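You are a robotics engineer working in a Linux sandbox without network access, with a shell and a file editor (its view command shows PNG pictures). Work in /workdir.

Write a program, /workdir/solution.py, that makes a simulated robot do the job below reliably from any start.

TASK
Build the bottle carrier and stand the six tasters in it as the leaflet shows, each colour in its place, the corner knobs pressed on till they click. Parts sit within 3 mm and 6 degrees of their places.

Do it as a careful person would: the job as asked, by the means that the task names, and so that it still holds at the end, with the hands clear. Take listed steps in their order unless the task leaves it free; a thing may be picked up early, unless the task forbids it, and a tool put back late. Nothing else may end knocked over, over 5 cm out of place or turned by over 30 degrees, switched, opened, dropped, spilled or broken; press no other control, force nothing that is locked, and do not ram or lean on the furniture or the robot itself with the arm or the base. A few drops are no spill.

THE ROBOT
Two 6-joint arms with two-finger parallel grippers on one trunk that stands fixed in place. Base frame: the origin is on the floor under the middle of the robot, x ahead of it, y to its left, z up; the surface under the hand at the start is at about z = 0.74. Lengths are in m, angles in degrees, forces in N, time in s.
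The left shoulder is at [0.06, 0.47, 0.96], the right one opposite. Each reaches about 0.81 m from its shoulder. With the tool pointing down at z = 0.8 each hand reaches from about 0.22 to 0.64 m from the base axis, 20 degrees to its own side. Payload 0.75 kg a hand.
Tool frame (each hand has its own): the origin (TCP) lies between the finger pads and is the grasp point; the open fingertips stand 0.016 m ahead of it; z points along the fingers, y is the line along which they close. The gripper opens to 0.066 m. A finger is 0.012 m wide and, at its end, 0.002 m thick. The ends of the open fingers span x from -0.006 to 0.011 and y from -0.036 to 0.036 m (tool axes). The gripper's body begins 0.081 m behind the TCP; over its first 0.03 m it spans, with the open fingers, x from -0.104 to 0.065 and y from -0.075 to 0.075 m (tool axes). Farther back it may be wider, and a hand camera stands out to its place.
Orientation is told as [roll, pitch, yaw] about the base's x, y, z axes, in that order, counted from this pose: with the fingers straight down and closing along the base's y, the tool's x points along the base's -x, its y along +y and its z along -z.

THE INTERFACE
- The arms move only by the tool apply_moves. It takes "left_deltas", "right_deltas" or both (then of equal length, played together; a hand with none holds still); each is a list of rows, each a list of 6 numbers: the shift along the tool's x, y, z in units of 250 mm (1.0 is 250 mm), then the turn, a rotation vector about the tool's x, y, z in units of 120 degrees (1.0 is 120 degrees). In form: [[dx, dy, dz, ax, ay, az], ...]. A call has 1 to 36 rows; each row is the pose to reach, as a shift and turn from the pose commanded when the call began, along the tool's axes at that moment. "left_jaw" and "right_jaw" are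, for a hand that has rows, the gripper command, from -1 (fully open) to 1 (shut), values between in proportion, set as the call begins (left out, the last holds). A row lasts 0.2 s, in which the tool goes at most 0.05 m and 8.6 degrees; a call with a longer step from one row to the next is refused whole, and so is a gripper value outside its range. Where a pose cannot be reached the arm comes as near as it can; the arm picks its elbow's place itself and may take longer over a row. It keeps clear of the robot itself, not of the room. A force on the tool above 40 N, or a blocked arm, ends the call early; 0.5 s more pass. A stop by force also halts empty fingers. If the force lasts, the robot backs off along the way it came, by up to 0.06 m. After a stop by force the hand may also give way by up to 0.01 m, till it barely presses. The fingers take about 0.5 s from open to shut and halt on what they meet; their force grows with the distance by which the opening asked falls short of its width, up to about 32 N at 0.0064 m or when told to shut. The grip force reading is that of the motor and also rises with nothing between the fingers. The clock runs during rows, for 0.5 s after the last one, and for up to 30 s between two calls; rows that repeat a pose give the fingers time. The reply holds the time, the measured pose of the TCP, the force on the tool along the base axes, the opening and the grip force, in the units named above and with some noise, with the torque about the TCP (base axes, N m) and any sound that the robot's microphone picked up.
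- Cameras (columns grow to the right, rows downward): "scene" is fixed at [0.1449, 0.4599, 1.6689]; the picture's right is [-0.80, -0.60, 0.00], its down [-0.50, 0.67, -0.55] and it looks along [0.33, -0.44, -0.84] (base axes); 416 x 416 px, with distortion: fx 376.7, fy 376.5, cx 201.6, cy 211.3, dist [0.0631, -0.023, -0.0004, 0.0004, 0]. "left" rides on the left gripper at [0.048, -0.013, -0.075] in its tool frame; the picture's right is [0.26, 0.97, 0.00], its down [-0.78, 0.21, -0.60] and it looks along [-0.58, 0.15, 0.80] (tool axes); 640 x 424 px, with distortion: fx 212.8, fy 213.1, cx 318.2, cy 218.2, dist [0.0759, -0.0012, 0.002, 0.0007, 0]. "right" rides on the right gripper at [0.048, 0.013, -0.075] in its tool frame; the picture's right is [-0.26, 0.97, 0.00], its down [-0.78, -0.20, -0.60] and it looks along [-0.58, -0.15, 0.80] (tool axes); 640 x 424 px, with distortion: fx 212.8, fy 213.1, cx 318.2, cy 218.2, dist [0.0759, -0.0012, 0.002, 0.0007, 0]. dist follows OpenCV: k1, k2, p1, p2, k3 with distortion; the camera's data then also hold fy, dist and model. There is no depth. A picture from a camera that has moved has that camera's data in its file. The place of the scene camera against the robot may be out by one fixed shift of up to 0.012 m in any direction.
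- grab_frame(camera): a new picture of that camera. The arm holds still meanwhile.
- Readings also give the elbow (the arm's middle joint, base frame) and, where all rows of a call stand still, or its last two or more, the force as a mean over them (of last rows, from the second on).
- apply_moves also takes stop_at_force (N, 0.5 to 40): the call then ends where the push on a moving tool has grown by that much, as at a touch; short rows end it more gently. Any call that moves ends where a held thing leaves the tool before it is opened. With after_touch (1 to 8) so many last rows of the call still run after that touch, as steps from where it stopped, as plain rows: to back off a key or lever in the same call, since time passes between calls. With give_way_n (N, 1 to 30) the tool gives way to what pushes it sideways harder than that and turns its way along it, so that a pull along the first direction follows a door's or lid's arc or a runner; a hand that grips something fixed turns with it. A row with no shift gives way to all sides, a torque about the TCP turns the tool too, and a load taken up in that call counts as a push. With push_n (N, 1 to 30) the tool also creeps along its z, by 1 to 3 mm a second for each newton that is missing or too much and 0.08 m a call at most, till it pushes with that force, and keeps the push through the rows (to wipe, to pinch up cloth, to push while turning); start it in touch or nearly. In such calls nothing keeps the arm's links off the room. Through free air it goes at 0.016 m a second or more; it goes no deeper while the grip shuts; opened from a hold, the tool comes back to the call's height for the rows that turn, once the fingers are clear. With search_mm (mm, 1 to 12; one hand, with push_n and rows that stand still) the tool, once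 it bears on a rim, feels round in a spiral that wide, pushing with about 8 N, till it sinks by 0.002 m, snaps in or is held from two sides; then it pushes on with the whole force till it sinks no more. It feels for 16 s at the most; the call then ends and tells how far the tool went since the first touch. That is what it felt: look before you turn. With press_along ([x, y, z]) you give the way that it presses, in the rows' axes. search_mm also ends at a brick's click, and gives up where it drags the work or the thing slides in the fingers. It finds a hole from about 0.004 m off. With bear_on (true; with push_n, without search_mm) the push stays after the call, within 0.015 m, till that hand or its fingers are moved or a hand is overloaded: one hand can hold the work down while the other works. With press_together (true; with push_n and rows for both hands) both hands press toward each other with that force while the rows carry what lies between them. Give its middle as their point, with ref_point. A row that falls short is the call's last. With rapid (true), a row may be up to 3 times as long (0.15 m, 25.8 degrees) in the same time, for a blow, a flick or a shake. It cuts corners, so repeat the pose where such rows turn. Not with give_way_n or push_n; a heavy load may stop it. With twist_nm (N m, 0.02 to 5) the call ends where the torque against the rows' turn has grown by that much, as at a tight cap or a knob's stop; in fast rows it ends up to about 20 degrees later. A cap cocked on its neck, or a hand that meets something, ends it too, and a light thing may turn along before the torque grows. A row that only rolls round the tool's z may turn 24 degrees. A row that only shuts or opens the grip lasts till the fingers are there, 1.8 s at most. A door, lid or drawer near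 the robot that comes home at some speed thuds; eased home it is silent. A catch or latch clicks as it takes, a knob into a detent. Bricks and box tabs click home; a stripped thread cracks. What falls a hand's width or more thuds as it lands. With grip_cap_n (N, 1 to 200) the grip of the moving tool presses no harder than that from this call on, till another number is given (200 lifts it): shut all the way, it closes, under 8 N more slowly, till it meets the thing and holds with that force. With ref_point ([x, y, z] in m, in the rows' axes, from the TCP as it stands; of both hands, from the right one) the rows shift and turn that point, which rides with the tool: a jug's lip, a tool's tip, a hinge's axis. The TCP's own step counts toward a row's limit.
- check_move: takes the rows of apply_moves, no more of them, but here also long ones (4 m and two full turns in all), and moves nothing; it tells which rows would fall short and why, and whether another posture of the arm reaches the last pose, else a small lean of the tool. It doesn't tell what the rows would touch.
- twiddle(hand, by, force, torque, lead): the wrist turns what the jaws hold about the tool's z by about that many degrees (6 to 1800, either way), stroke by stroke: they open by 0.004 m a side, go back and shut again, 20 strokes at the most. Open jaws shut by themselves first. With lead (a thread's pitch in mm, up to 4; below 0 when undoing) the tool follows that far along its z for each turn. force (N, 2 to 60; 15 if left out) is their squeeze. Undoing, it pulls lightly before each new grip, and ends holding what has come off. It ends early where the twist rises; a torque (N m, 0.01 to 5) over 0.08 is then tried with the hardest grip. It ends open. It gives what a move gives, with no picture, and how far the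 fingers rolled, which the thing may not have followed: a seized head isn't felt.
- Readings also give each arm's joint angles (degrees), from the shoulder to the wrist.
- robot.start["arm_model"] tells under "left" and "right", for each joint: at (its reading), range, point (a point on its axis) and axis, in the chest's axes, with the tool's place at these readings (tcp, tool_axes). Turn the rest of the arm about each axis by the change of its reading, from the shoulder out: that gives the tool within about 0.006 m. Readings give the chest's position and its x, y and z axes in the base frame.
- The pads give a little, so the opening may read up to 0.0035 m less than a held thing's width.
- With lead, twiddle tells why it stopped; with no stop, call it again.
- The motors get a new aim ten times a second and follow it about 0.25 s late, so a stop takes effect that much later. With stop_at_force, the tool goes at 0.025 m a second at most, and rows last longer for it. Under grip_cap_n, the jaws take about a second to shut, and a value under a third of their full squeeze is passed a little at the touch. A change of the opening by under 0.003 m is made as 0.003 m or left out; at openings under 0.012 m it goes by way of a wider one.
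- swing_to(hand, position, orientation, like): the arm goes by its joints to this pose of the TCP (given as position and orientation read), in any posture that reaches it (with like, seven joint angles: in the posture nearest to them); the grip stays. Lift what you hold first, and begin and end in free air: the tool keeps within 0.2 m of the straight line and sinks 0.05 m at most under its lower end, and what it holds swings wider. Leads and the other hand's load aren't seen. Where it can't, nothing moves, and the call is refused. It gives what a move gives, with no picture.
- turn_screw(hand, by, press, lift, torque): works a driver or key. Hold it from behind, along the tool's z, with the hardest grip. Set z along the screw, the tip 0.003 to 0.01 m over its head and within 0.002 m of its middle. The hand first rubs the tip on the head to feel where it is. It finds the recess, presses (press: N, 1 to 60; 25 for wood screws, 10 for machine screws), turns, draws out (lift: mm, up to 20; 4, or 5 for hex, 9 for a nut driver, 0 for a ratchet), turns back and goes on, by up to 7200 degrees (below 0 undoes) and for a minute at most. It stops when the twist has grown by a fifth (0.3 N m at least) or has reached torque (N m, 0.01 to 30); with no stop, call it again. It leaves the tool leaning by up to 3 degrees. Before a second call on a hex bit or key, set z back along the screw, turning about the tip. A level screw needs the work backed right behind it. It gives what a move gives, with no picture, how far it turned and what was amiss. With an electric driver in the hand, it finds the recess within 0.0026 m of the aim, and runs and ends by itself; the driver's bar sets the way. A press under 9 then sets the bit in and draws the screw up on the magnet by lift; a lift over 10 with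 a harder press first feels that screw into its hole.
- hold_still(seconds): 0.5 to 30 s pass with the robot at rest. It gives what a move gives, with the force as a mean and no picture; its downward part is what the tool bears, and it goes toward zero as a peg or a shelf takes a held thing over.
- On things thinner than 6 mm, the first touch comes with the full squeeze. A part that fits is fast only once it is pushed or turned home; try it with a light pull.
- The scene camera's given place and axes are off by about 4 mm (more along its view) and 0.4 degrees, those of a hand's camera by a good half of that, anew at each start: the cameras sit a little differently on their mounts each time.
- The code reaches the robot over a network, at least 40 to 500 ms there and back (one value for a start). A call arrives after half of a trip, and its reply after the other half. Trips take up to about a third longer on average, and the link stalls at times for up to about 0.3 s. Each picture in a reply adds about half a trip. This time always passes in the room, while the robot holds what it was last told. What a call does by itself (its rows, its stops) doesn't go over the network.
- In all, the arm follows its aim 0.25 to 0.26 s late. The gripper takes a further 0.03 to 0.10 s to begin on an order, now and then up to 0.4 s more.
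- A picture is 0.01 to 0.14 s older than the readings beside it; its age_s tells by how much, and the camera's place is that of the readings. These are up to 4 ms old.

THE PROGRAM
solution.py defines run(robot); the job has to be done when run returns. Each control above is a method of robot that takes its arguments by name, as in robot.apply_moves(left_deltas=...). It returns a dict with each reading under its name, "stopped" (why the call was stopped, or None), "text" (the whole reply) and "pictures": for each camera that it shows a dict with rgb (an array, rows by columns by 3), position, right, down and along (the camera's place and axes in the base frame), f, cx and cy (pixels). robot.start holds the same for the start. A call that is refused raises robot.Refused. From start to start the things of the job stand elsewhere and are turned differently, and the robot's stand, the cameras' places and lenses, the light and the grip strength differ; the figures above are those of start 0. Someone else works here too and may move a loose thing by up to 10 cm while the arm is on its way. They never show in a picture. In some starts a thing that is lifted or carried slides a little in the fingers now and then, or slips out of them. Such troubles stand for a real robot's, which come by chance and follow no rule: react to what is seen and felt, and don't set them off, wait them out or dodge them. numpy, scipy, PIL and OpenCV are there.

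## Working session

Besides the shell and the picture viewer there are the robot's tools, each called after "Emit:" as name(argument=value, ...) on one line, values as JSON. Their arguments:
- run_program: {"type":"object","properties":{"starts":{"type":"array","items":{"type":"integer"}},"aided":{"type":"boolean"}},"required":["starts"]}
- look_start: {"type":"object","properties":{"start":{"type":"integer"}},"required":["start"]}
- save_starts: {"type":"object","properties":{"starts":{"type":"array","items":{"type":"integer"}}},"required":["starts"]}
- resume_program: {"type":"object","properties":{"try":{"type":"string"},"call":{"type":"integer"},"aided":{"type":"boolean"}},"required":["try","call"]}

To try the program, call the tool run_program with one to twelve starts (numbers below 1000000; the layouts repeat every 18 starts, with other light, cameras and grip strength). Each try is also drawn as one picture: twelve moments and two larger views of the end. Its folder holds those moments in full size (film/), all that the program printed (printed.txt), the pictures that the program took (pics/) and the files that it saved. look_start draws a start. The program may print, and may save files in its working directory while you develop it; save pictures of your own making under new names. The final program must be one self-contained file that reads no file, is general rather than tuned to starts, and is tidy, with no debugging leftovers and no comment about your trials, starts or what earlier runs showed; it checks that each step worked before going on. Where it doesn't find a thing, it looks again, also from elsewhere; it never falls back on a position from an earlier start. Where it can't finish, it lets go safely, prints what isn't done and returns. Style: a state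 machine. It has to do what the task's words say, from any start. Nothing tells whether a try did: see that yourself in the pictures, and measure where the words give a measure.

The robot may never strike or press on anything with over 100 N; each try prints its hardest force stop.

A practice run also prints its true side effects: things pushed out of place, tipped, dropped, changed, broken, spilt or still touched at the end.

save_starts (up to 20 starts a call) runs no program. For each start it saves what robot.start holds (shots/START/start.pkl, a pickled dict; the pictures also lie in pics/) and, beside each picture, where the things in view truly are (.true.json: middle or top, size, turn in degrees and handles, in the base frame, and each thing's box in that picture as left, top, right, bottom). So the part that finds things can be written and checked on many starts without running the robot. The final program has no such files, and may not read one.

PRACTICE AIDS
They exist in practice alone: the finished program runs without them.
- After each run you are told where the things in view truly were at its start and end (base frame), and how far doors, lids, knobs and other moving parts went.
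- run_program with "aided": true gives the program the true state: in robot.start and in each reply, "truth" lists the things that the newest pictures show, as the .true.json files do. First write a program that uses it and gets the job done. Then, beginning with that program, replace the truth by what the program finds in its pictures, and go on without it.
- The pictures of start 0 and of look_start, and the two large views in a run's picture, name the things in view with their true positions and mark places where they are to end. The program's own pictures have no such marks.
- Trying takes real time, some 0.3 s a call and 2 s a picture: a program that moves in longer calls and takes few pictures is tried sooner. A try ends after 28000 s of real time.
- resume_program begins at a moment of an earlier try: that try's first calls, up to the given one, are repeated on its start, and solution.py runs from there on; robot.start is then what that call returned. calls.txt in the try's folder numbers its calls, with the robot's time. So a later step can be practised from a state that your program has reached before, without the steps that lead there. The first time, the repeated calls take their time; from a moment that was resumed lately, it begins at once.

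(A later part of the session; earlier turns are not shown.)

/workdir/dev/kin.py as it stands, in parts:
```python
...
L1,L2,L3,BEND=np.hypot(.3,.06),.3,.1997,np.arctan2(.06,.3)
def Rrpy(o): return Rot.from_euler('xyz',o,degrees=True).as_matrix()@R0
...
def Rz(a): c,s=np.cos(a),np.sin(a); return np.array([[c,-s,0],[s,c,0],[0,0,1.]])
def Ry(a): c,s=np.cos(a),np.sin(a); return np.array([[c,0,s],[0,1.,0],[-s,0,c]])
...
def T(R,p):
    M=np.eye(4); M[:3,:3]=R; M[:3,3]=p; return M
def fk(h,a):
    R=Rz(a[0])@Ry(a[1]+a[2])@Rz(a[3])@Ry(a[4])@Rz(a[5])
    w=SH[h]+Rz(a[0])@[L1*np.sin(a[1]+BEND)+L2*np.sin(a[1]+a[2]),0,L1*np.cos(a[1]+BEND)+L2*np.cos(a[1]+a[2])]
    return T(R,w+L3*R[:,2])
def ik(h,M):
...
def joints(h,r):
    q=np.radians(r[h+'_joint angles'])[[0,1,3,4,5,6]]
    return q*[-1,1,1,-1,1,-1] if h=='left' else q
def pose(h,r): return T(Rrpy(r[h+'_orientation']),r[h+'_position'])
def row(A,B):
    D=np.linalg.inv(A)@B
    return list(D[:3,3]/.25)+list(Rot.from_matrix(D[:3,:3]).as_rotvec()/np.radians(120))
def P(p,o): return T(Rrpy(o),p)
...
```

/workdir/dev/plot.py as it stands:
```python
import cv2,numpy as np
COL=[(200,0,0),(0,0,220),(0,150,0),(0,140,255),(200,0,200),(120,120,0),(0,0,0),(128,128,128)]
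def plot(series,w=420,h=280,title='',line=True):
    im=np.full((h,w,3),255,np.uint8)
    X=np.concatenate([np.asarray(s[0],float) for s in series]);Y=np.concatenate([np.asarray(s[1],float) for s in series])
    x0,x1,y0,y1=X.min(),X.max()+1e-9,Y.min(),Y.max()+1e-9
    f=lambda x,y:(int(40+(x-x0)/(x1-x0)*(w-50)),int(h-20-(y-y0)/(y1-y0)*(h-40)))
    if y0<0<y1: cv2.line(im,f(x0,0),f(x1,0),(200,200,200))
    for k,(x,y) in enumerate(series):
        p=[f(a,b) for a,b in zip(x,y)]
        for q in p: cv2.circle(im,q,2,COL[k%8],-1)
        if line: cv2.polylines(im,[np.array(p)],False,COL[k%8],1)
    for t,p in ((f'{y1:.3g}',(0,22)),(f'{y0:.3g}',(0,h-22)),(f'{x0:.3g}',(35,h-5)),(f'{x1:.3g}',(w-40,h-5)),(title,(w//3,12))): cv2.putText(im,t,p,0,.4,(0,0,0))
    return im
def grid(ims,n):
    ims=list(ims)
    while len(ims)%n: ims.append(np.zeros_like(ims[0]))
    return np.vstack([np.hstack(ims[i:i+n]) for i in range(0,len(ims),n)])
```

```bash
cd /workdir
cat > dev/vis.py <<'EOF'
import numpy as np, cv2
from kin import *
class Shot:
    def __init__(s,pic):
        s.rgb=pic['rgb']; s.f=np.array([pic['f'],pic.get('fy',pic['f'])]); s.c=np.array([pic['cx'],pic['cy']]); s.k=np.array(pic.get('dist',np.zeros(5)),float)
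        R=np.array([pic['right'],pic['down'],pic['along']]).T; U,_,V=np.linalg.svd(R)
        s.T=T(U@V,pic['position']); s.h,s.w=s.rgb.shape[:2]
        s.img=np.sqrt(s.rgb.astype(np.float32)/255)*255
        s.free=np.ones((s.h,s.w),bool)
    def px(s,X):
        z=np.maximum(X[...,2],1e-3); x=X[...,0]/z; y=X[...,1]/z; r=np.minimum(x*x+y*y,6); k=s.k
        g=1+r*(k[0]+r*(k[1]+r*k[4]))
        return np.stack([x*g+2*k[2]*x*y+k[3]*(r+2*x*x),y*g+k[2]*(r+2*y*y)+2*k[3]*x*y],-1)*s.f+s.c
    def ray(s,uv):
        uv=np.asarray(uv,float); K=np.array([[s.f[0],0,s.c[0]],[0,s.f[1],s.c[1]],[0,0,1]])
        p=cv2.undistortPointsIter(uv.reshape(-1,1,2),K,s.k,None,None,(3,30,1e-9)).reshape(uv.shape)
        return np.concatenate([p,np.ones(p.shape[:-1]+(1,))],-1)
def app(M,X): return X@M[:3,:3].T+M[:3,3]
def inv(M): return T(M[:3,:3].T,-M[:3,:3].T@M[:3,3])
def exp(v): return T(Rot.from_rotvec(v[3:]).as_matrix(),v[:3])
def log6(M): return np.r_[M[:3,3],Rot.from_matrix(M[:3,:3]).as_rotvec()]
def inside(B,X): return ((X[:,None]>B[None,:,0])&(X[:,None]<B[None,:,1])).all(2).any(1)
def box_edges(B,step):
    Ps,Ds,ids=[],[],[]
    for bi,(lo,hi) in enumerate(B):
        for a in range(3):
            b,c=(a+1)%3,(a+2)%3; n=max(1,int(round((hi[a]-lo[a])/step))); t=(np.arange(n)+.5)/n
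            for u in (0,1):
                for v in (0,1):
                    W=np.zeros((n,3)); W[:,a]=t; W[:,b]=u; W[:,c]=v
                    X=lo+W*(hi-lo); E=np.eye(3)*2e-4
                    q=sum(inside(B,X+i*E[b]+j*E[c]).astype(int) for i in(-1,1) for j in(-1,1))
                    k=(q==1)
                    Ps.append(W[k]); Ds.append(np.tile(np.eye(3)[a],(k.sum(),1))); ids.append(np.full(k.sum(),bi))
    return np.vstack(Ps),np.vstack(Ds),np.concatenate(ids)
def hidden(B,X,eye):
    d=eye-X; d=np.where(np.abs(d)<1e-9,1e-9,d)
    t0=(B[None,:,0]+5e-5-X[:,None])/d[:,None]; t1=(B[None,:,1]-5e-5-X[:,None])/d[:,None]
    a=np.minimum(t0,t1).max(2); b=np.maximum(t0,t1).min(2)
    return ((a<b)&(b>0)&(a<1)).any(1)
def measure(s,uv,n,R,half=1.5):
    t=np.stack([-n[:,1],n[:,0]],1); o=np.arange(-R-1,R+1.01,.5)
    prof=0
    for k in (-half,0,half):
        G=(uv[:,None]+o[None,:,None]*n[:,None]+k*t[:,None]).astype(np.float32)
        prof=prof+cv2.remap(s.img,G[...,0],G[...,1],cv2.INTER_CUBIC,borderMode=cv2.BORDER_REPLICATE)/3
    g=np.linalg.norm(prof[:,2:]-prof[:,:-2],axis=2); o=o[1:-1]
    pk=(g[:,1:-1]>=g[:,:-2])&(g[:,1:-1]>g[:,2:])
    sc=np.where(pk,np.minimum(g[:,1:-1],25)*np.exp(-.5*(o[1:-1]/(.6*R))**2),0)
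    i=sc.argmax(1)+1; r=np.arange(len(uv)); a,b,c=g[r,i-1],g[r,i],g[r,i+1]
    return o[i]+.25*(a-c)/np.minimum(a-2*b+c,-1e-6),np.where(sc.max(1)>0,b,0)
def draw(s,uv,z=1,col=(0,255,0),im=None):
    if im is None: im=cv2.resize(np.ascontiguousarray(s.rgb[...,::-1]),None,fx=z,fy=z,interpolation=cv2.INTER_CUBIC)
    for p in uv:
        if np.abs(p).max()<2000: cv2.circle(im,tuple(np.round(((p+.5)*z-.5)*16).astype(int)),10,col,-1,cv2.LINE_AA,4)
    return im
def finger_mask(s):
    d=(s.rgb.max(2)<62)&(s.rgb.max(2).astype(int)-s.rgb.min(2)<16)
    d=cv2.morphologyEx(d.astype(np.uint8),cv2.MORPH_OPEN,np.ones((5,5)))
    n,l,st,_=cv2.connectedComponentsWithStats(d)
    m=np.isin(l,[i for i in range(1,n) if st[i,4]>3000])
    s.free=cv2.dilate(m.astype(np.uint8),np.ones((13,13)))==0
def base_boxes(g):
    X,Y,zp,zt,xo,yo,xc,yc,xg1,yg1,xg0,yg0,xi,yi,lx0,lx1,ly0,ly1,lz=g
    B=[[(-X,-Y,0),(X,Y,zp)]]
    for sx in(-1,1):
        for sy in(-1,1):
            for x0,x1,y0,y1,z1 in((xc,xo,yc,yo,zt),(xi,xc,yg1,yo,zt),(xg1,xo,yi,yc,zt),(xi,xg0,yi,yg0,zt),(lx0,lx1,ly0,ly1,lz)):
                B.append([(min(sx*x0,sx*x1),min(sy*y0,sy*y1),zp),(max(sx*x0,sx*x1),max(sy*y0,sy*y1),z1)])
    return np.array(B)
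GN='X,Y,zp,zt,xo,yo,xc,yc,xg1,yg1,xg0,yg0,xi,yi,lx0,lx1,ly0,ly1,lz'.split(',')
G0=np.array([93,66.5,10,74,90,63.5,76.5,50,84.5,58,76.5,50,70.5,44,66,75,3,6,20])/1000
EOF
cat > dev/t1.py <<'EOF'
import sys; sys.path.insert(0,'dev')
from vis import *; from plot import grid
L=pickle.load(open('runs/004_start0/log.pkl','rb'))
B=base_boxes(G0); W,D,ids=box_edges(B,.002); X=B[ids,0]+W*(B[ids,1]-B[ids,0])
O=T(Rz(np.radians(22)),[.419,.043,.74]); ims=[]
for i in (5,7,8,15):
    s=Shot(L[i][1]['pictures']['left']); M=inv(s.T)@O
    v=~hidden(B,X,inv(M)[:3,3]); ims.append(draw(s,s.px(app(M,X[v])))[::-1,::-1])
cv2.imwrite('v/a.png',grid(ims,2))
EOF
python3 dev/t1.py
```

```text
(no output)
```

View /workdir/v/a.png

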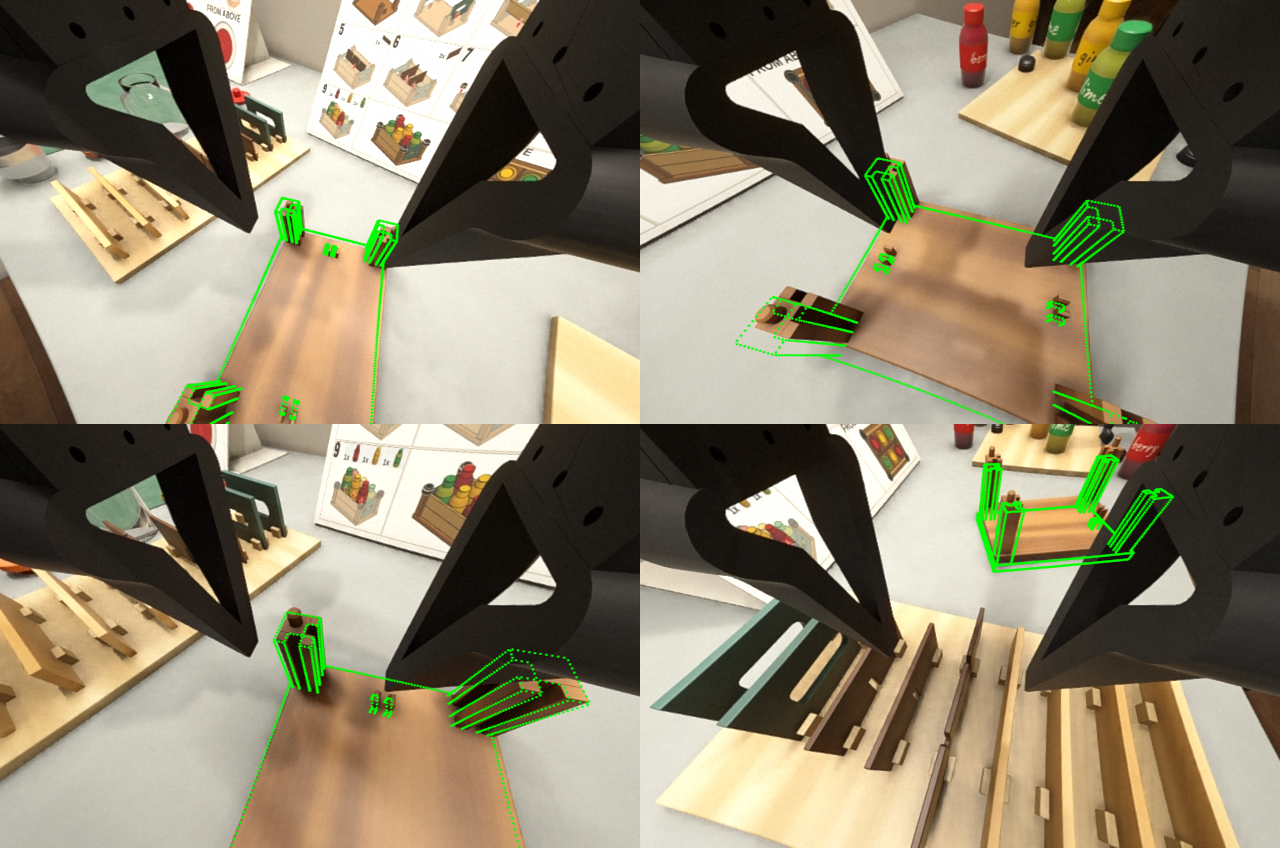

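```bash
cd /workdir; cat dev/kin.py > solution.py; cat >> solution.py <<'EOF'
def run(robot):
    log=[]; t0=time.time(); rng=np.random.default_rng(1)
    tr={t['name']:t for t in robot.start['truth']}; b=tr['carrier base']; c=np.array(b['centre'])
    log.append(robot.start)
    park={'left':[0.3,0.35,1.05],'right':[0.3,-0.35,1.05]}
    cmd={}
    for h in park:
        robot.swing_to(hand=h,position=park[h],orientation=[0,0,0]); cmd[h]=ik(h,P(park[h],[0,0,0]))
    def go(h,a,jaw=None):
        while True:
            C=fk(h,cmd[h]); n=int(np.abs(a-cmd[h]).max()/np.radians(3.5))+1; m=min(n,34)
            seq=[cmd[h]+(a-cmd[h])*k/n for k in range(1,m+1)]
            kw={h+'_deltas':[row(C,fk(h,q)) for q in seq+seq[-1:]]}
            if jaw is not None: kw[h+'_jaw']=jaw
            r=robot.apply_moves(**kw); cmd[h]=seq[-1]
            if r['stopped']: print(r['text'])
            if m==n: return {k:v for k,v in r.items() if k not in('truth','pictures')}
    for h,N in (('left',36),('right',20)):
        k=0
        while k<N:
            yaw=rng.uniform(-130,100) if h=='left' else rng.uniform(-100,130)
            R=Rot.from_rotvec(np.r_[rng.normal(0,.2,2),0]).as_matrix()@Rrpy([0,0,yaw])
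            tgt=c if h=='right' or k<24 else np.array([tr['long divider']['centre'][0]+rng.uniform(-.1,.1),tr['long divider']['centre'][1],.78])
            p=np.r_[tgt[:2]+rng.uniform(-.07,.07,2),rng.uniform(.90,.98)]
            a=ik(h,T(R,p))
            if a is None or a[2]<.6 or abs(a[5])>2.8 or a[4]<.3 or a[4]>2.1 or a[1]>1.1: continue
            k+=1; s=rng.choice([-1,1],6)*np.radians(2.5); s[1]=-abs(s[1])
            go(h,a+s,-1); r1=go(h,a); g1=robot.grab_frame(camera=h)['pictures'][h]
            s[1]=-np.radians(2.2); s[2]=abs(s[2])*np.sign(s[2])
            go(h,a-s); r2=go(h,a); g2=robot.grab_frame(camera=h)['pictures'][h] if k%3==0 else None
            log.append((h,a,s,r1,g1,r2,g2))
        go(h,ik(h,P(park[h],[0,0,0])))
    print(time.time()-t0)
    pickle.dump(log,open('log.pkl','wb'))
EOF
```

```text
(no output)
```

Emit:
run_program(starts=[0,10], aided=true)

```text
start 0: the program crashed; ended at 10 s after 4 calls; force stops 0; side effects: none; picture: runs/007_start0/film.png
truly, at the start (base frame, m): carrier base middle [0.419, 0.043, 0.782], turned 22.0 degrees; side slat middle [0.332, 0.337, 0.765], turned -90.0 degrees; side slat middle [0.368, 0.337, 0.765], turned -90.0 degrees; side slat middle [0.404, 0.337, 0.765], turned -90.0 degrees; side slat middle [0.44, 0.337, 0.765], turned -90.0 degrees; long divider middle [0.476, 0.337, 0.772], turned -90.0 degrees; short divider middle [0.512, 0.336, 0.772], turned -90.0 degrees; short divider middle [0.548, 0.336, 0.772], turned -90.0 degrees; end board middle [0.584, 0.336, 0.78], turned -90.0 degrees; end board middle [0.62, 0.336, 0.78], turned -90.0 degrees; berry taster bottle middle [0.625, -0.239, 0.788], turned 167.0 degrees; ginger taster bottle middle [0.465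, -0.302, 0.798], turned 130.0 degrees; lime taster bottle middle [0.544, -0.379, 0.798], turned 40.0 degrees; lime taster bottle middle [0.425, -0.23, 0.798], turned -108.0 degrees; ginger taster bottle middle [0.621, -0.387, 0.788], turned -149.0 degrees; berry taster bottle middle [0.286, -0.166, 0.788], turned 64.0 degrees
truly, at the end (base frame, m): carrier base middle [0.419, 0.043, 0.782], turned 22.0 degrees; side slat middle [0.332, 0.337, 0.765], turned -90.0 degrees; side slat middle [0.368, 0.337, 0.765], turned -90.0 degrees; side slat middle [0.404, 0.337, 0.765], turned -90.0 degrees; side slat middle [0.44, 0.337, 0.765], turned -90.0 degrees; long divider middle [0.476, 0.337, 0.772], turned -90.0 degrees; short divider middle [0.512, 0.336, 0.772], turned -90.0 degrees; short divider middle [0.548, 0.336, 0.772], turned -90.0 degrees; end board middle [0.584, 0.336, 0.78], turned -90.0 degrees; end board middle [0.62, 0.336, 0.78], turned -90.0 degrees; berry taster bottle middle [0.625, -0.239, 0.788], turned 167.0 degrees; ginger taster bottle middle [0.465, -0.302, 0.798], turned 130.0 degrees; lime taster bottle middle [0.544, -0.379, 0.798], turned 40.0 degrees; lime taster bottle middle [0.425, -0.23, 0.798], turned -108.0 degrees; ginger taster bottle middle [0.621, -0.387, 0.788], turned -149.0 degrees; berry taster bottle middle [0.286, -0.166, 0.788], turned 64.0 degrees
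Traceback (most recent call last):
  File "solution.py", line 67, in run
    go(h,a+s,-1); r1=go(h,a); g1=robot.grab_frame(camera=h)['pictures'][h]
                     ~~^^^^^
  File "solution.py", line 54, in go
    r=robot.apply_moves(**kw); cmd[h]=seq[-1]
Refused: row 1 steps farther than a row can; nothing moved

start 10: the program crashed; ended at 10 s after 4 calls; force stops 0; side effects: none; picture: runs/007_start10/film.png
truly, at the start (base frame, m): carrier base middle [0.425, 0.036, 0.782], turned -24.0 degrees; side slat middle [0.29, 0.326, 0.765], turned -89.0 degrees; side slat middle [0.326, 0.327, 0.765], turned -89.0 degrees; side slat middle [0.362, 0.328, 0.765], turned -89.0 degrees; side slat middle [0.398, 0.329, 0.765], turned -89.0 degrees; long divider middle [0.434, 0.329, 0.772], turned -89.0 degrees; short divider middle [0.47, 0.33, 0.772], turned -89.0 degrees; short divider middle [0.506, 0.331, 0.772], turned -89.0 degrees; end board middle [0.542, 0.332, 0.78], turned -89.0 degrees; end board middle [0.578, 0.332, 0.78], turned -89.0 degrees; berry taster bottle middle [0.616, -0.24, 0.788], turned -12.0 degrees; ginger taster bottle middle [0.436, -0.35, 0.798], turned -79.0 degrees; lime taster bottle middle [0.51, -0.312, 0.798], turned 138.0 degrees; lime taster bottle middle [0.427, -0.245, 0.798], turned 92.0 degrees; ginger taster bottle middle [0.563, -0.39, 0.798], turned -55.0 degrees; berry taster bottle middle [0.306, -0.264, 0.788], turned 178.0 degrees
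truly, at the end (base frame, m): carrier base middle [0.425, 0.036, 0.782], turned -24.0 degrees; side slat middle [0.29, 0.326, 0.765], turned -89.0 degrees; side slat middle [0.326, 0.327, 0.765], turned -89.0 degrees; side slat middle [0.362, 0.328, 0.765], turned -89.0 degrees; side slat middle [0.398, 0.329, 0.765], turned -89.0 degrees; long divider middle [0.434, 0.329, 0.772], turned -89.0 degrees; short divider middle [0.47, 0.33, 0.772], turned -89.0 degrees; short divider middle [0.506, 0.331, 0.772], turned -89.0 degrees; end board middle [0.542, 0.332, 0.78], turned -89.0 degrees; end board middle [0.578, 0.332, 0.78], turned -89.0 degrees; berry taster bottle middle [0.616, -0.24, 0.788], turned -12.0 degrees; ginger taster bottle middle [0.436, -0.35, 0.798], turned -79.0 degrees; lime taster bottle middle [0.51, -0.312, 0.798], turned 138.0 degrees; lime taster bottle middle [0.427, -0.245, 0.798], turned 92.0 degrees; ginger taster bottle middle [0.563, -0.39, 0.798], turned -55.0 degrees; berry taster bottle middle [0.306, -0.264, 0.788], turned 178.0 degrees
Traceback (most recent call last):
  File "solution.py", line 67, in run
    go(h,a+s,-1); r1=go(h,a); g1=robot.grab_frame(camera=h)['pictures'][h]
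                     ~~^^^^^
  File "solution.py", line 54, in go
    r=robot.apply_moves(**kw); cmd[h]=seq[-1]
Refused: row 1 steps farther than a row can; nothing moved
```

```bash
cd /workdir; ls runs; df -h . | tail -1; du -sh runs
```

```text
002_start1
003_start0
004_start0
005_start0
006_start0
007_start0
007_start10
/dev/vda        252G  1.5G   80G   2% /
51M	runs
```

```bash
cd /workdir; sed -i 's/n=int(np.abs(a-cmd\[h\]).max()\/np.radians(3.5))+1/n=int((np.abs(a-cmd[h])*[1.2,1.3,1.1,1,1,1]).sum()\/np.radians(7))+1; n=max(n,int((np.abs(a-cmd[h])*[.7,.7,.5,.2,.2,0]).sum()\/.045)+1)/' solution.py
```

```text
(no output)
```

Emit:
run_program(starts=[0,10], aided=true)

```text
start 0: the program ran to its end; ended at 643 s after 307 calls; force stops 0; side effects: none; picture: runs/008_start0/film.png
truly, at the start (base frame, m): carrier base middle [0.419, 0.043, 0.782], turned 22.0 degrees; side slat middle [0.332, 0.337, 0.765], turned -90.0 degrees; side slat middle [0.368, 0.337, 0.765], turned -90.0 degrees; side slat middle [0.404, 0.337, 0.765], turned -90.0 degrees; side slat middle [0.44, 0.337, 0.765], turned -90.0 degrees; long divider middle [0.476, 0.337, 0.772], turned -90.0 degrees; short divider middle [0.512, 0.336, 0.772], turned -90.0 degrees; short divider middle [0.548, 0.336, 0.772], turned -90.0 degrees; end board middle [0.584, 0.336, 0.78], turned -90.0 degrees; end board middle [0.62, 0.336, 0.78], turned -90.0 degrees; berry taster bottle middle [0.625, -0.239, 0.788], turned 167.0 degrees; ginger taster bottle middle [0.465, -0.302, 0.798], turned 130.0 degrees; lime taster bottle middle [0.544, -0.379, 0.798], turned 40.0 degrees; lime taster bottle middle [0.425, -0.23, 0.798], turned -108.0 degrees; ginger taster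 bottle middle [0.621, -0.387, 0.788], turned -149.0 degrees; berry taster bottle middle [0.286, -0.166, 0.788], turned 64.0 degrees
truly, at the end (base frame, m): carrier base middle [0.419, 0.043, 0.782], turned 22.0 degrees; side slat middle [0.332, 0.337, 0.765], turned -90.0 degrees; side slat middle [0.368, 0.337, 0.765], turned -90.0 degrees; side slat middle [0.404, 0.337, 0.765], turned -90.0 degrees; side slat middle [0.44, 0.337, 0.765], turned -90.0 degrees; long divider middle [0.476, 0.337, 0.772], turned -90.0 degrees; short divider middle [0.512, 0.336, 0.772], turned -90.0 degrees; short divider middle [0.548, 0.336, 0.772], turned -90.0 degrees; end board middle [0.584, 0.336, 0.78], turned -90.0 degrees; end board middle [0.62, 0.336, 0.78], turned -90.0 degrees; berry taster bottle middle [0.625, -0.239, 0.788], turned 167.0 degrees; ginger taster bottle middle [0.465, -0.302, 0.798], turned 130.0 degrees; lime taster bottle middle [0.544, -0.379, 0.798], turned 40.0 degrees; lime taster bottle middle [0.425, -0.23, 0.798], turned -108.0 degrees; ginger taster bottle middle [0.621, -0.387, 0.788], turned -149.0 degrees; berry taster bottle middle [0.286, -0.166, 0.788], turned 64.0 degrees
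220.9502718448639

start 10: the program ran to its end; ended at 672 s after 311 calls; force stops 0; side effects: none; picture: runs/008_start10/film.png
truly, at the start (base frame, m): carrier base middle [0.425, 0.036, 0.782], turned -24.0 degrees; side slat middle [0.29, 0.326, 0.765], turned -89.0 degrees; side slat middle [0.326, 0.327, 0.765], turned -89.0 degrees; side slat middle [0.362, 0.328, 0.765], turned -89.0 degrees; side slat middle [0.398, 0.329, 0.765], turned -89.0 degrees; long divider middle [0.434, 0.329, 0.772], turned -89.0 degrees; short divider middle [0.47, 0.33, 0.772], turned -89.0 degrees; short divider middle [0.506, 0.331, 0.772], turned -89.0 degrees; end board middle [0.542, 0.332, 0.78], turned -89.0 degrees; end board middle [0.578, 0.332, 0.78], turned -89.0 degrees; berry taster bottle middle [0.616, -0.24, 0.788], turned -12.0 degrees; ginger taster bottle middle [0.436, -0.35, 0.798], turned -79.0 degrees; lime taster bottle middle [0.51, -0.312, 0.798], turned 138.0 degrees; lime taster bottle middle [0.427, -0.245, 0.798], turned 92.0 degrees; ginger taster bottle middle [0.563, -0.39, 0.798], turned -55.0 degrees; berry taster bottle middle [0.306, -0.264, 0.788], turned 178.0 degrees
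truly, at the end (base frame, m): carrier base middle [0.425, 0.036, 0.782], turned -24.0 degrees; side slat middle [0.29, 0.326, 0.765], turned -89.0 degrees; side slat middle [0.326, 0.327, 0.765], turned -89.0 degrees; side slat middle [0.362, 0.328, 0.765], turned -89.0 degrees; side slat middle [0.398, 0.329, 0.765], turned -89.0 degrees; long divider middle [0.434, 0.329, 0.772], turned -89.0 degrees; short divider middle [0.47, 0.33, 0.772], turned -89.0 degrees; short divider middle [0.506, 0.331, 0.772], turned -89.0 degrees; end board middle [0.542, 0.332, 0.78], turned -89.0 degrees; end board middle [0.578, 0.332, 0.78], turned -89.0 degrees; berry taster bottle middle [0.616, -0.24, 0.788], turned -12.0 degrees; ginger taster bottle middle [0.436, -0.35, 0.798], turned -79.0 degrees; lime taster bottle middle [0.51, -0.312, 0.798], turned 138.0 degrees; lime taster bottle middle [0.427, -0.245, 0.798], turned 92.0 degrees; ginger taster bottle middle [0.563, -0.39, 0.798], turned -55.0 degrees; berry taster bottle middle [0.306, -0.264, 0.788], turned 178.0 degrees
239.86404585838318
```

```bash
cd /workdir; ls runs
```

```text
002_start1
003_start0
004_start0
005_start0
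006_start0
007_start0
007_start10
008_start0
008_start10
```

```bash
cd /workdir
cat > dev/t2.py <<'EOF'
import sys; sys.path.insert(0,'dev')
from vis import *; from plot import *
np.set_printoptions(precision=2,suppress=True,linewidth=200)
def lever(a):
    z=Ry(a[1]+a[2])@Rz(a[3])@Ry(a[4]); R=z@Rz(a[5])
    return np.sin(a[1]+BEND),np.sin(a[1]+a[2]),z[0,2],R[0,0]
for st in (0,10):
  L=pickle.load(open(f'runs/008_start{st}/log.pkl','rb'))[1:]
  for h in ('left','right'):
    A=[];E=[];S=[]
    for hh,a,s,r1,g1,r2,g2 in L:
        if hh!=h: continue
        for r,sg in ((r1,-np.sign(s)),(r2,np.sign(s))):
            sg=sg.copy()
            if r is r1: sg[1]=1
            else: sg[1]=-1
            A.append(a);E.append(np.degrees(ik(h,pose(h,r))-a));S.append(sg)
    A,E,S=map(np.array,(A,E,S)); G=np.array([lever(a) for a in A])
    print(st,h,'ik vs joints',np.degrees(np.mean([ik(h,pose(h,l[3]))-joints(h,l[3]) for l in L if l[0]==h],0)))
    for j in range(6):
        M=np.c_[np.ones(len(A)),S[:,j]]
        if j==1: M=np.c_[M,G,S[:,j]*(G[:,0]-.7)]
        if j in(2,4): M=np.c_[M,G[:,1:]]
        c=np.linalg.lstsq(M,E[:,j],rcond=None)[0]; print('  j',j,c,'res',(E[:,j]-M@c).std().round(2))
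EOF
python3 dev/t2.py
```

```text
0 left ik vs joints [ 0.   -0.11  0.13  0.   -0.05 -0.05]
  j 0 [ 0.01 -0.26] res 0.08
  j 1 [-1.04 -0.79  0.79  1.76  0.03 -0.08 -0.5 ] res 0.16
  j 2 [ 0.22 -0.36  0.31  0.14  0.09] res 0.26
  j 3 [ 0.01 -0.12] res 0.16
  j 4 [-0.58 -0.11  0.58  0.26 -0.09] res 0.18
  j 5 [ 0.02 -0.27] res 0.17
0 right ik vs joints [ 0.01 -0.12  0.16 -0.04 -0.06  0.07]
  j 0 [ 0.03 -0.16] res 0.09
  j 1 [ 2.36 -0.83  0.33 -1.37  0.09  0.01 -0.47] res 0.19
  j 2 [-5.45 -0.34  6.31  0.04 -0.02] res 0.39
  j 3 [-0.   -0.11] res 0.15
  j 4 [ 1.1  -0.16 -1.32  0.66 -0.02] res 0.23
  j 5 [ 0.04 -0.3 ] res 0.16
10 left ik vs joints [ 0.   -0.11  0.15  0.02 -0.07 -0.05]
  j 0 [ 0.08 -0.22] res 0.12
  j 1 [ 0.99 -0.7   0.78 -0.46 -0.29 -0.   -0.5 ] res 0.22
  j 2 [-1.44 -0.45  2.38  0.84 -0.06] res 0.41
  j 3 [ 0.02 -0.16] res 0.13
  j 4 [-0.33 -0.1   0.14 -0.02 -0.03] res 0.27
  j 5 [ 0.03 -0.26] res 0.19
10 right ik vs joints [ 0.   -0.11  0.15  0.   -0.06  0.06]
  j 0 [ 0.03 -0.17] res 0.08
  j 1 [-3.5  -0.8   0.71  4.11  0.71 -0.04 -0.04] res 0.21
  j 2 [ 4.01 -0.23 -3.07 -1.31 -0.05] res 0.4
  j 3 [-0.01 -0.13] res 0.19
  j 4 [-0.21 -0.14 -0.06  1.23  0.04] res 0.27
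  j 5 [ 0.06 -0.36] res 0.15
```

```bash
cd /workdir; cat > dev/t3.py <<'EOF'
import sys; sys.path.insert(0,'dev')
from vis import *; from plot import *
from scipy.optimize import minimize
np.set_printoptions(precision=2,suppress=True,linewidth=200)
def points(g,step=.003):
    B=base_boxes(g); W,D,ids=box_edges(B,step); return B,W,D,ids
def vis_pts(s,B,X,D,M):
    Xc=app(M,X); uv=s.px(Xc); ok=(Xc[:,2]>.02)&(uv[:,0]>5)&(uv[:,0]<s.w-6)&(uv[:,1]>5)&(uv[:,1]<s.h-6)
    i=np.where(ok)[0]; i=i[s.free[uv[i,1].astype(int),uv[i,0].astype(int)]]; i=i[~hidden(B,X[i],inv(M)[:3,3])]
    t=s.px(app(M,X[i]+D[i]*1e-4))-uv[i]; ln=np.linalg.norm(t,axis=1); k=ln>.02
    t=t[k]/ln[k,None]; i=i[k]
    return i,uv[i],np.stack([-t[:,1],t[:,0]],1)
def refine(s,B,X,D,M,Rs=(10,7,5,4,3,2,2)):
    for R in Rs:
        i,uv,n=vis_pts(s,B,X,D,M)
        if len(i)<30: return M,0,0
        o,g=measure(s,uv,n,R); tg=uv+n*o[:,None]; w0=np.clip(g/20,0,1)
        for it in range(4):
            Xc=app(M,X[i]); p=s.px(Xc); r=((tg-p)*n).sum(1); w=w0/(1+(r/(R*.2))**2)
            J=np.stack([((s.px(app(exp(np.eye(6)[k]*1e-5),Xc))-p)*n).sum(1)/1e-5 for k in range(6)],1)
            M=exp(np.linalg.solve(J.T@(J*w[:,None])+np.diag([1e3]*3+[1e2]*3),J.T@(w*r)))@M
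    return M,(w0*(np.abs(r)<.8)).sum()/len(i),len(i)
if __name__=='__main__':
  rng=np.random.default_rng(0); out=[]
  B,W,D,ids=points(G0); X=B[ids,0]+W*(B[ids,1]-B[ids,0])
  for st in (0,10):
    L=pickle.load(open(f'runs/008_start{st}/log.pkl','rb')); b=[t for t in L[0]['truth'] if 'base' in t['name']][0]
    O=T(Rz(np.radians(b['yaw'])),b['centre'][:2]+[.74])
    for k,(h,a,sg,r1,g1,r2,g2) in enumerate(L[1:]):
        if 24<=k<36: continue
        for r,g in ((r1,g1),(r2,g2)):
            if g is None: continue
            s=Shot(g); finger_mask(s); M0=inv(s.T)@O; best=None
            for tr in range(8):
                c=refine(s,B,X,D,exp(rng.normal(0,1,6)*([.004]*3+[.04]*3)*(tr>0))@M0)
                if best is None or c[1]>best[1]: best=c
            out.append((st,k,h,r,g,O,best[0],best[1],best[2],r is r2))
    print(st,np.array([o[7] for o in out if o[0]==st]))
  pickle.dump(out,open('dev/fits.pkl','wb'))
EOF
time python3 dev/t3.py
```

```text
0 [0.64 0.63 0.59 0.78 0.55 0.59 0.65 0.56 0.74 0.42 0.77 0.74 0.44 0.75 0.73 0.68 0.51 0.72 0.53 0.48 0.78 0.52 0.7  0.63 0.42 0.5  0.78 0.79 0.7  0.46 0.79 0.71 0.37 0.67 0.42 0.47 0.71 0.48 0.58
 0.73 0.51 0.61 0.72 0.64 0.46 0.61 0.54 0.45 0.67 0.36 0.54 0.53 0.48 0.71 0.55 0.6  0.51 0.46]
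10 [0.37 0.3  0.43 0.46 0.49 0.34 0.32 0.32 0.37 0.41 0.25 0.69 0.34 0.34 0.41 0.51 0.28 0.42 0.37 0.31 0.49 0.19 0.31 0.35 0.24 0.19 0.23 0.26 0.38 0.61 0.62 0.29 0.42 0.48 0.48 0.36 0.34 0.42 0.68
 0.38 0.65 0.48 0.58 0.37 0.67 0.38 0.55 0.43 0.35 0.48 0.67 0.35 0.43 0.37 0.32 0.63 0.51 0.67]
real	0m46.953s
user	0m46.799s
sys	0m0.306s
```

```bash
cd /workdir; cat > dev/t4.py <<'EOF'
import sys; sys.path.insert(0,'dev')
from t3 import *
F=pickle.load(open('dev/fits.pkl','rb'))
B,W,D,ids=points(G0); X=B[ids,0]+W*(B[ids,1]-B[ids,0]); ims=[]
for f in [F[58],F[59],F[60],F[68]]:
    s=Shot(f[4]); finger_mask(s); i,uv,n=vis_pts(s,B,X,D,f[6]); im=draw(s,uv)
    i,uv,n=vis_pts(s,B,X,D,inv(s.T)@f[5]); im=draw(s,uv[::2],col=(255,0,0),im=im)
    ims.append(im[::-1,::-1])
cv2.imwrite('v/a.png',grid(ims,2))
EOF
python3 dev/t4.py
```

```text
(no output)
```

View /workdir/v/a.png

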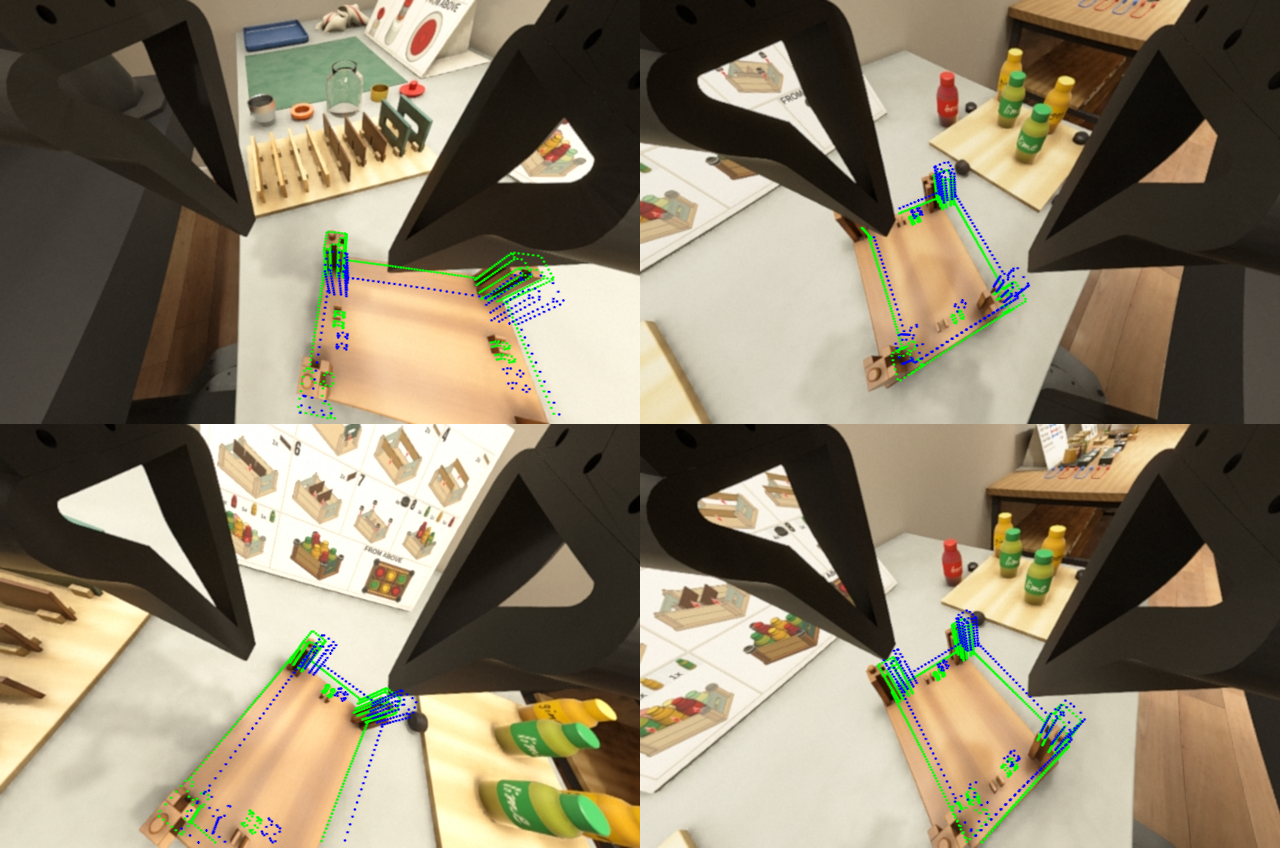

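```bash
cd /workdir; cat >> dev/vis.py <<'EOF'
NB=12
def edge_maps(s,blur=1.5):
    gx=cv2.Sobel(s.img,cv2.CV_32F,1,0)/4; gy=cv2.Sobel(s.img,cv2.CV_32F,0,1)/4
    a,b,c=(gx*gx).sum(2),(gx*gy).sum(2),(gy*gy).sum(2)
    mag=np.sqrt(a+c); th=.5*np.arctan2(2*b,a-c); m=mag/(mag+20)*s.free
    out=[]
    for k in range(NB):
        e=m*np.cos(th-k*np.pi/NB)**12
        e=cv2.GaussianBlur(cv2.dilate(e.astype(np.float32),np.ones((3,3))),(0,0),blur)
        out.append(e-.5*cv2.blur(e,(25,25)))
    return np.array(out)
def shift_search(s,E,X,D,M,B,span=40,step=2,rolls=(-5,-2.5,0,2.5,5),top=4):
    res=[]; o=np.arange(-span,span+1,step); Ep=np.pad(E,((0,0),(span+60,span+60),(span+60,span+60)))
    v=~hidden(B,X,inv(M)[:3,3]); X,D=X[v],D[v]
    for ro in rolls:
        c=app(M,X).mean(0); c/=np.linalg.norm(c)
        M1=exp(np.r_[0,0,0,c*np.radians(ro)])@M; Xc=app(M1,X); uv=s.px(Xc); t=s.px(app(M1,X+D*1e-4))-uv
        k=(Xc[:,2]>.02)&(uv[:,0]>-50)&(uv[:,0]<s.w+50)&(uv[:,1]>-50)&(uv[:,1]<s.h+50); uv,t=uv[k],t[k]
        if len(uv)<10: continue
        b=np.round((np.arctan2(t[:,1],t[:,0])+np.pi/2)/np.pi*NB).astype(int)%NB; p=np.round(uv).astype(int)+60
        S=sum(Ep[bb,y:y+2*span+1:step,x:x+2*span+1:step] for bb,(x,y) in zip(b,p))
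        pk=np.argwhere(S>=cv2.dilate(S,np.ones((5,5))))
        for iy,ix in sorted(pk,key=lambda q:-S[q[0],q[1]])[:top]: res.append((S[iy,ix],M1,uv,Xc[k],np.array([o[ix],o[iy]])))
    res.sort(key=lambda r:-r[0]); out=[]
    for sc,M1,uv,Xc,d in res[:top]:
        r0=Xc/np.linalg.norm(Xc,axis=1)[:,None]; r1=s.ray(uv+d); r1/=np.linalg.norm(r1,axis=1)[:,None]
        out.append(T(Rot.align_vectors(r1,r0)[0].as_matrix(),[0,0,0])@M1)
    return out
EOF
cat > dev/t5.py <<'EOF'
import sys; sys.path.insert(0,'dev')
from t3 import *
F=pickle.load(open('dev/fits.pkl','rb'))
B,W,D,ids=points(G0); X=B[ids,0]+W*(B[ids,1]-B[ids,0]); out=[]
for f in F:
    f=list(f); s=Shot(f[4]); finger_mask(s); E=edge_maps(s)
    for M in shift_search(s,E,X,D,inv(s.T)@f[5],B,top=6):
        c=refine(s,B,X,D,M)
        if c[1]>f[7]: f[6:9]=c
    out.append(f)
print(np.array([f[7] for f in out]))
pickle.dump(out,open('dev/fits.pkl','wb'))
# geometry bundle
g=G0.copy(); F=[f for f in out if f[7]>.55]; S=[Shot(f[4]) for f in F]; [finger_mask(s) for s in S]; Ms=[f[6] for f in F]
for it in range(8):
    B,W,D,ids=points(g,.002); pts=lambda g:(lambda B:B[ids,0]+W*(B[ids,1]-B[ids,0]))(base_boxes(g)); X=pts(g)
    dX=np.stack([(pts(g+np.eye(len(g))[k]*1e-5)-X) for k in range(len(g))])
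    H=np.eye(len(g))*1e4; H[0,0]=1e13; bb=np.zeros(len(g)); rs=[]
    for k,s in enumerate(S):
        Ms[k],q,_=refine(s,B,X,D,Ms[k],(3,2)); M=Ms[k]
        i,uv,n=vis_pts(s,B,X,D,M); R=4 if it<4 else 2.5; o,gr=measure(s,uv,n,R); w=np.clip(gr/20,0,1)/(1+(o/(R*.25))**2); Xc=app(M,X[i])
        J=np.stack([((s.px(app(exp(np.eye(6)[k]*1e-5),Xc))-uv)*n).sum(1)/1e-5 for k in range(6)],1)
        G=np.stack([((s.px(app(M,X[i]+d[i]))-uv)*n).sum(1)/1e-5 for d in dX],1)
        G=G-J@np.linalg.solve(J.T@(J*w[:,None]),J.T@(G*w[:,None])); H+=G.T@(G*w[:,None]); bb+=G.T@(w*o); rs.append(q)
    g+=np.linalg.solve(H,bb); g[10]=min(g[10],g[6]+.003)
    print(np.mean(rs).round(3),' '.join(f'{n}={v*1000:.2f}' for n,v in zip(GN,g)))
np.save('dev/g.npy',g)
EOF
time python3 dev/t5.py
```

```text
[0.66 0.8  0.72 0.79 0.77 0.8  0.65 0.69 0.74 0.72 0.78 0.74 0.69 0.75 0.73 0.68 0.72 0.72 0.74 0.69 0.78 0.7  0.71 0.68 0.71 0.8  0.78 0.8  0.74 0.81 0.8  0.71 0.7  0.67 0.75 0.7  0.71 0.73 0.73
 0.74 0.75 0.67 0.72 0.74 0.73 0.69 0.64 0.5  0.67 0.57 0.73 0.73 0.79 0.71 0.71 0.68 0.71 0.71 0.56 0.75 0.67 0.67 0.69 0.72 0.54 0.56 0.7  0.68 0.69 0.69 0.65 0.72 0.6  0.62 0.61 0.59 0.72 0.72
 0.7  0.64 0.65 0.71 0.32 0.66 0.52 0.49 0.69 0.63 0.62 0.61 0.67 0.72 0.48 0.5  0.55 0.61 0.68 0.58 0.65 0.66 0.58 0.61 0.67 0.76 0.67 0.65 0.61 0.69 0.67 0.46 0.63 0.59 0.69 0.71 0.66 0.68]
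0.685 X=93.00 Y=66.40 zp=10.00 zt=72.03 xo=90.29 yo=63.70 xc=76.11 yc=49.50 xg1=84.04 yg1=57.50 xg0=77.06 yg0=50.54 xi=70.68 yi=44.19 lx0=66.97 lx1=75.61 ly0=3.03 ly1=5.87 lz=18.25
0.817 X=93.00 Y=66.38 zp=10.68 zt=71.78 xo=90.48 yo=63.83 xc=76.04 yc=49.42 xg1=84.06 yg1=57.45 xg0=77.28 yg0=50.74 xi=70.80 yi=44.28 lx0=67.57 lx1=75.97 ly0=3.01 ly1=5.81 lz=18.01
0.838 X=93.00 Y=66.41 zp=11.14 zt=71.93 xo=90.60 yo=63.92 xc=76.11 yc=49.45 xg1=84.14 yg1=57.49 xg0=77.39 yg0=50.83 xi=70.89 yi=44.34 lx0=67.90 lx1=76.15 ly0=2.96 ly1=5.81 lz=17.93
0.843 X=93.00 Y=66.43 zp=11.47 zt=72.13 xo=90.69 yo=63.97 xc=76.17 yc=49.49 xg1=84.21 yg1=57.53 xg0=77.47 yg0=50.88 xi=70.95 yi=44.38 lx0=68.06 lx1=76.23 ly0=2.90 ly1=5.83 lz=17.78
0.845 X=93.00 Y=66.44 zp=11.55 zt=72.18 xo=90.70 yo=63.98 xc=76.17 yc=49.49 xg1=84.21 yg1=57.53 xg0=77.48 yg0=50.89 xi=70.97 yi=44.38 lx0=68.13 lx1=76.21 ly0=2.83 ly1=5.87 lz=17.48
0.842 X=93.00 Y=66.45 zp=11.59 zt=72.20 xo=90.70 yo=63.98 xc=76.18 yc=49.50 xg1=84.22 yg1=57.54 xg0=77.48 yg0=50.89 xi=70.98 yi=44.39 lx0=68.14 lx1=76.23 ly0=2.77 ly1=5.91 lz=17.01
0.843 X=93.00 Y=66.46 zp=11.61 zt=72.22 xo=90.71 yo=63.99 xc=76.18 yc=49.50 xg1=84.22 yg1=57.54 xg0=77.49 yg0=50.90 xi=70.98 yi=44.39 lx0=68.15 lx1=76.23 ly0=2.72 ly1=5.96 lz=16.47
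0.844 X=93.00 Y=66.46 zp=11.62 zt=72.23 xo=90.71 yo=63.99 xc=76.18 yc=49.50 xg1=84.23 yg1=57.55 xg0=77.49 yg0=50.90 xi=70.98 yi=44.39 lx0=68.14 lx1=76.24 ly0=2.64 ly1=6.03 lz=15.85
real	1m29.060s
user	1m28.594s
sys	0m0.427s
```

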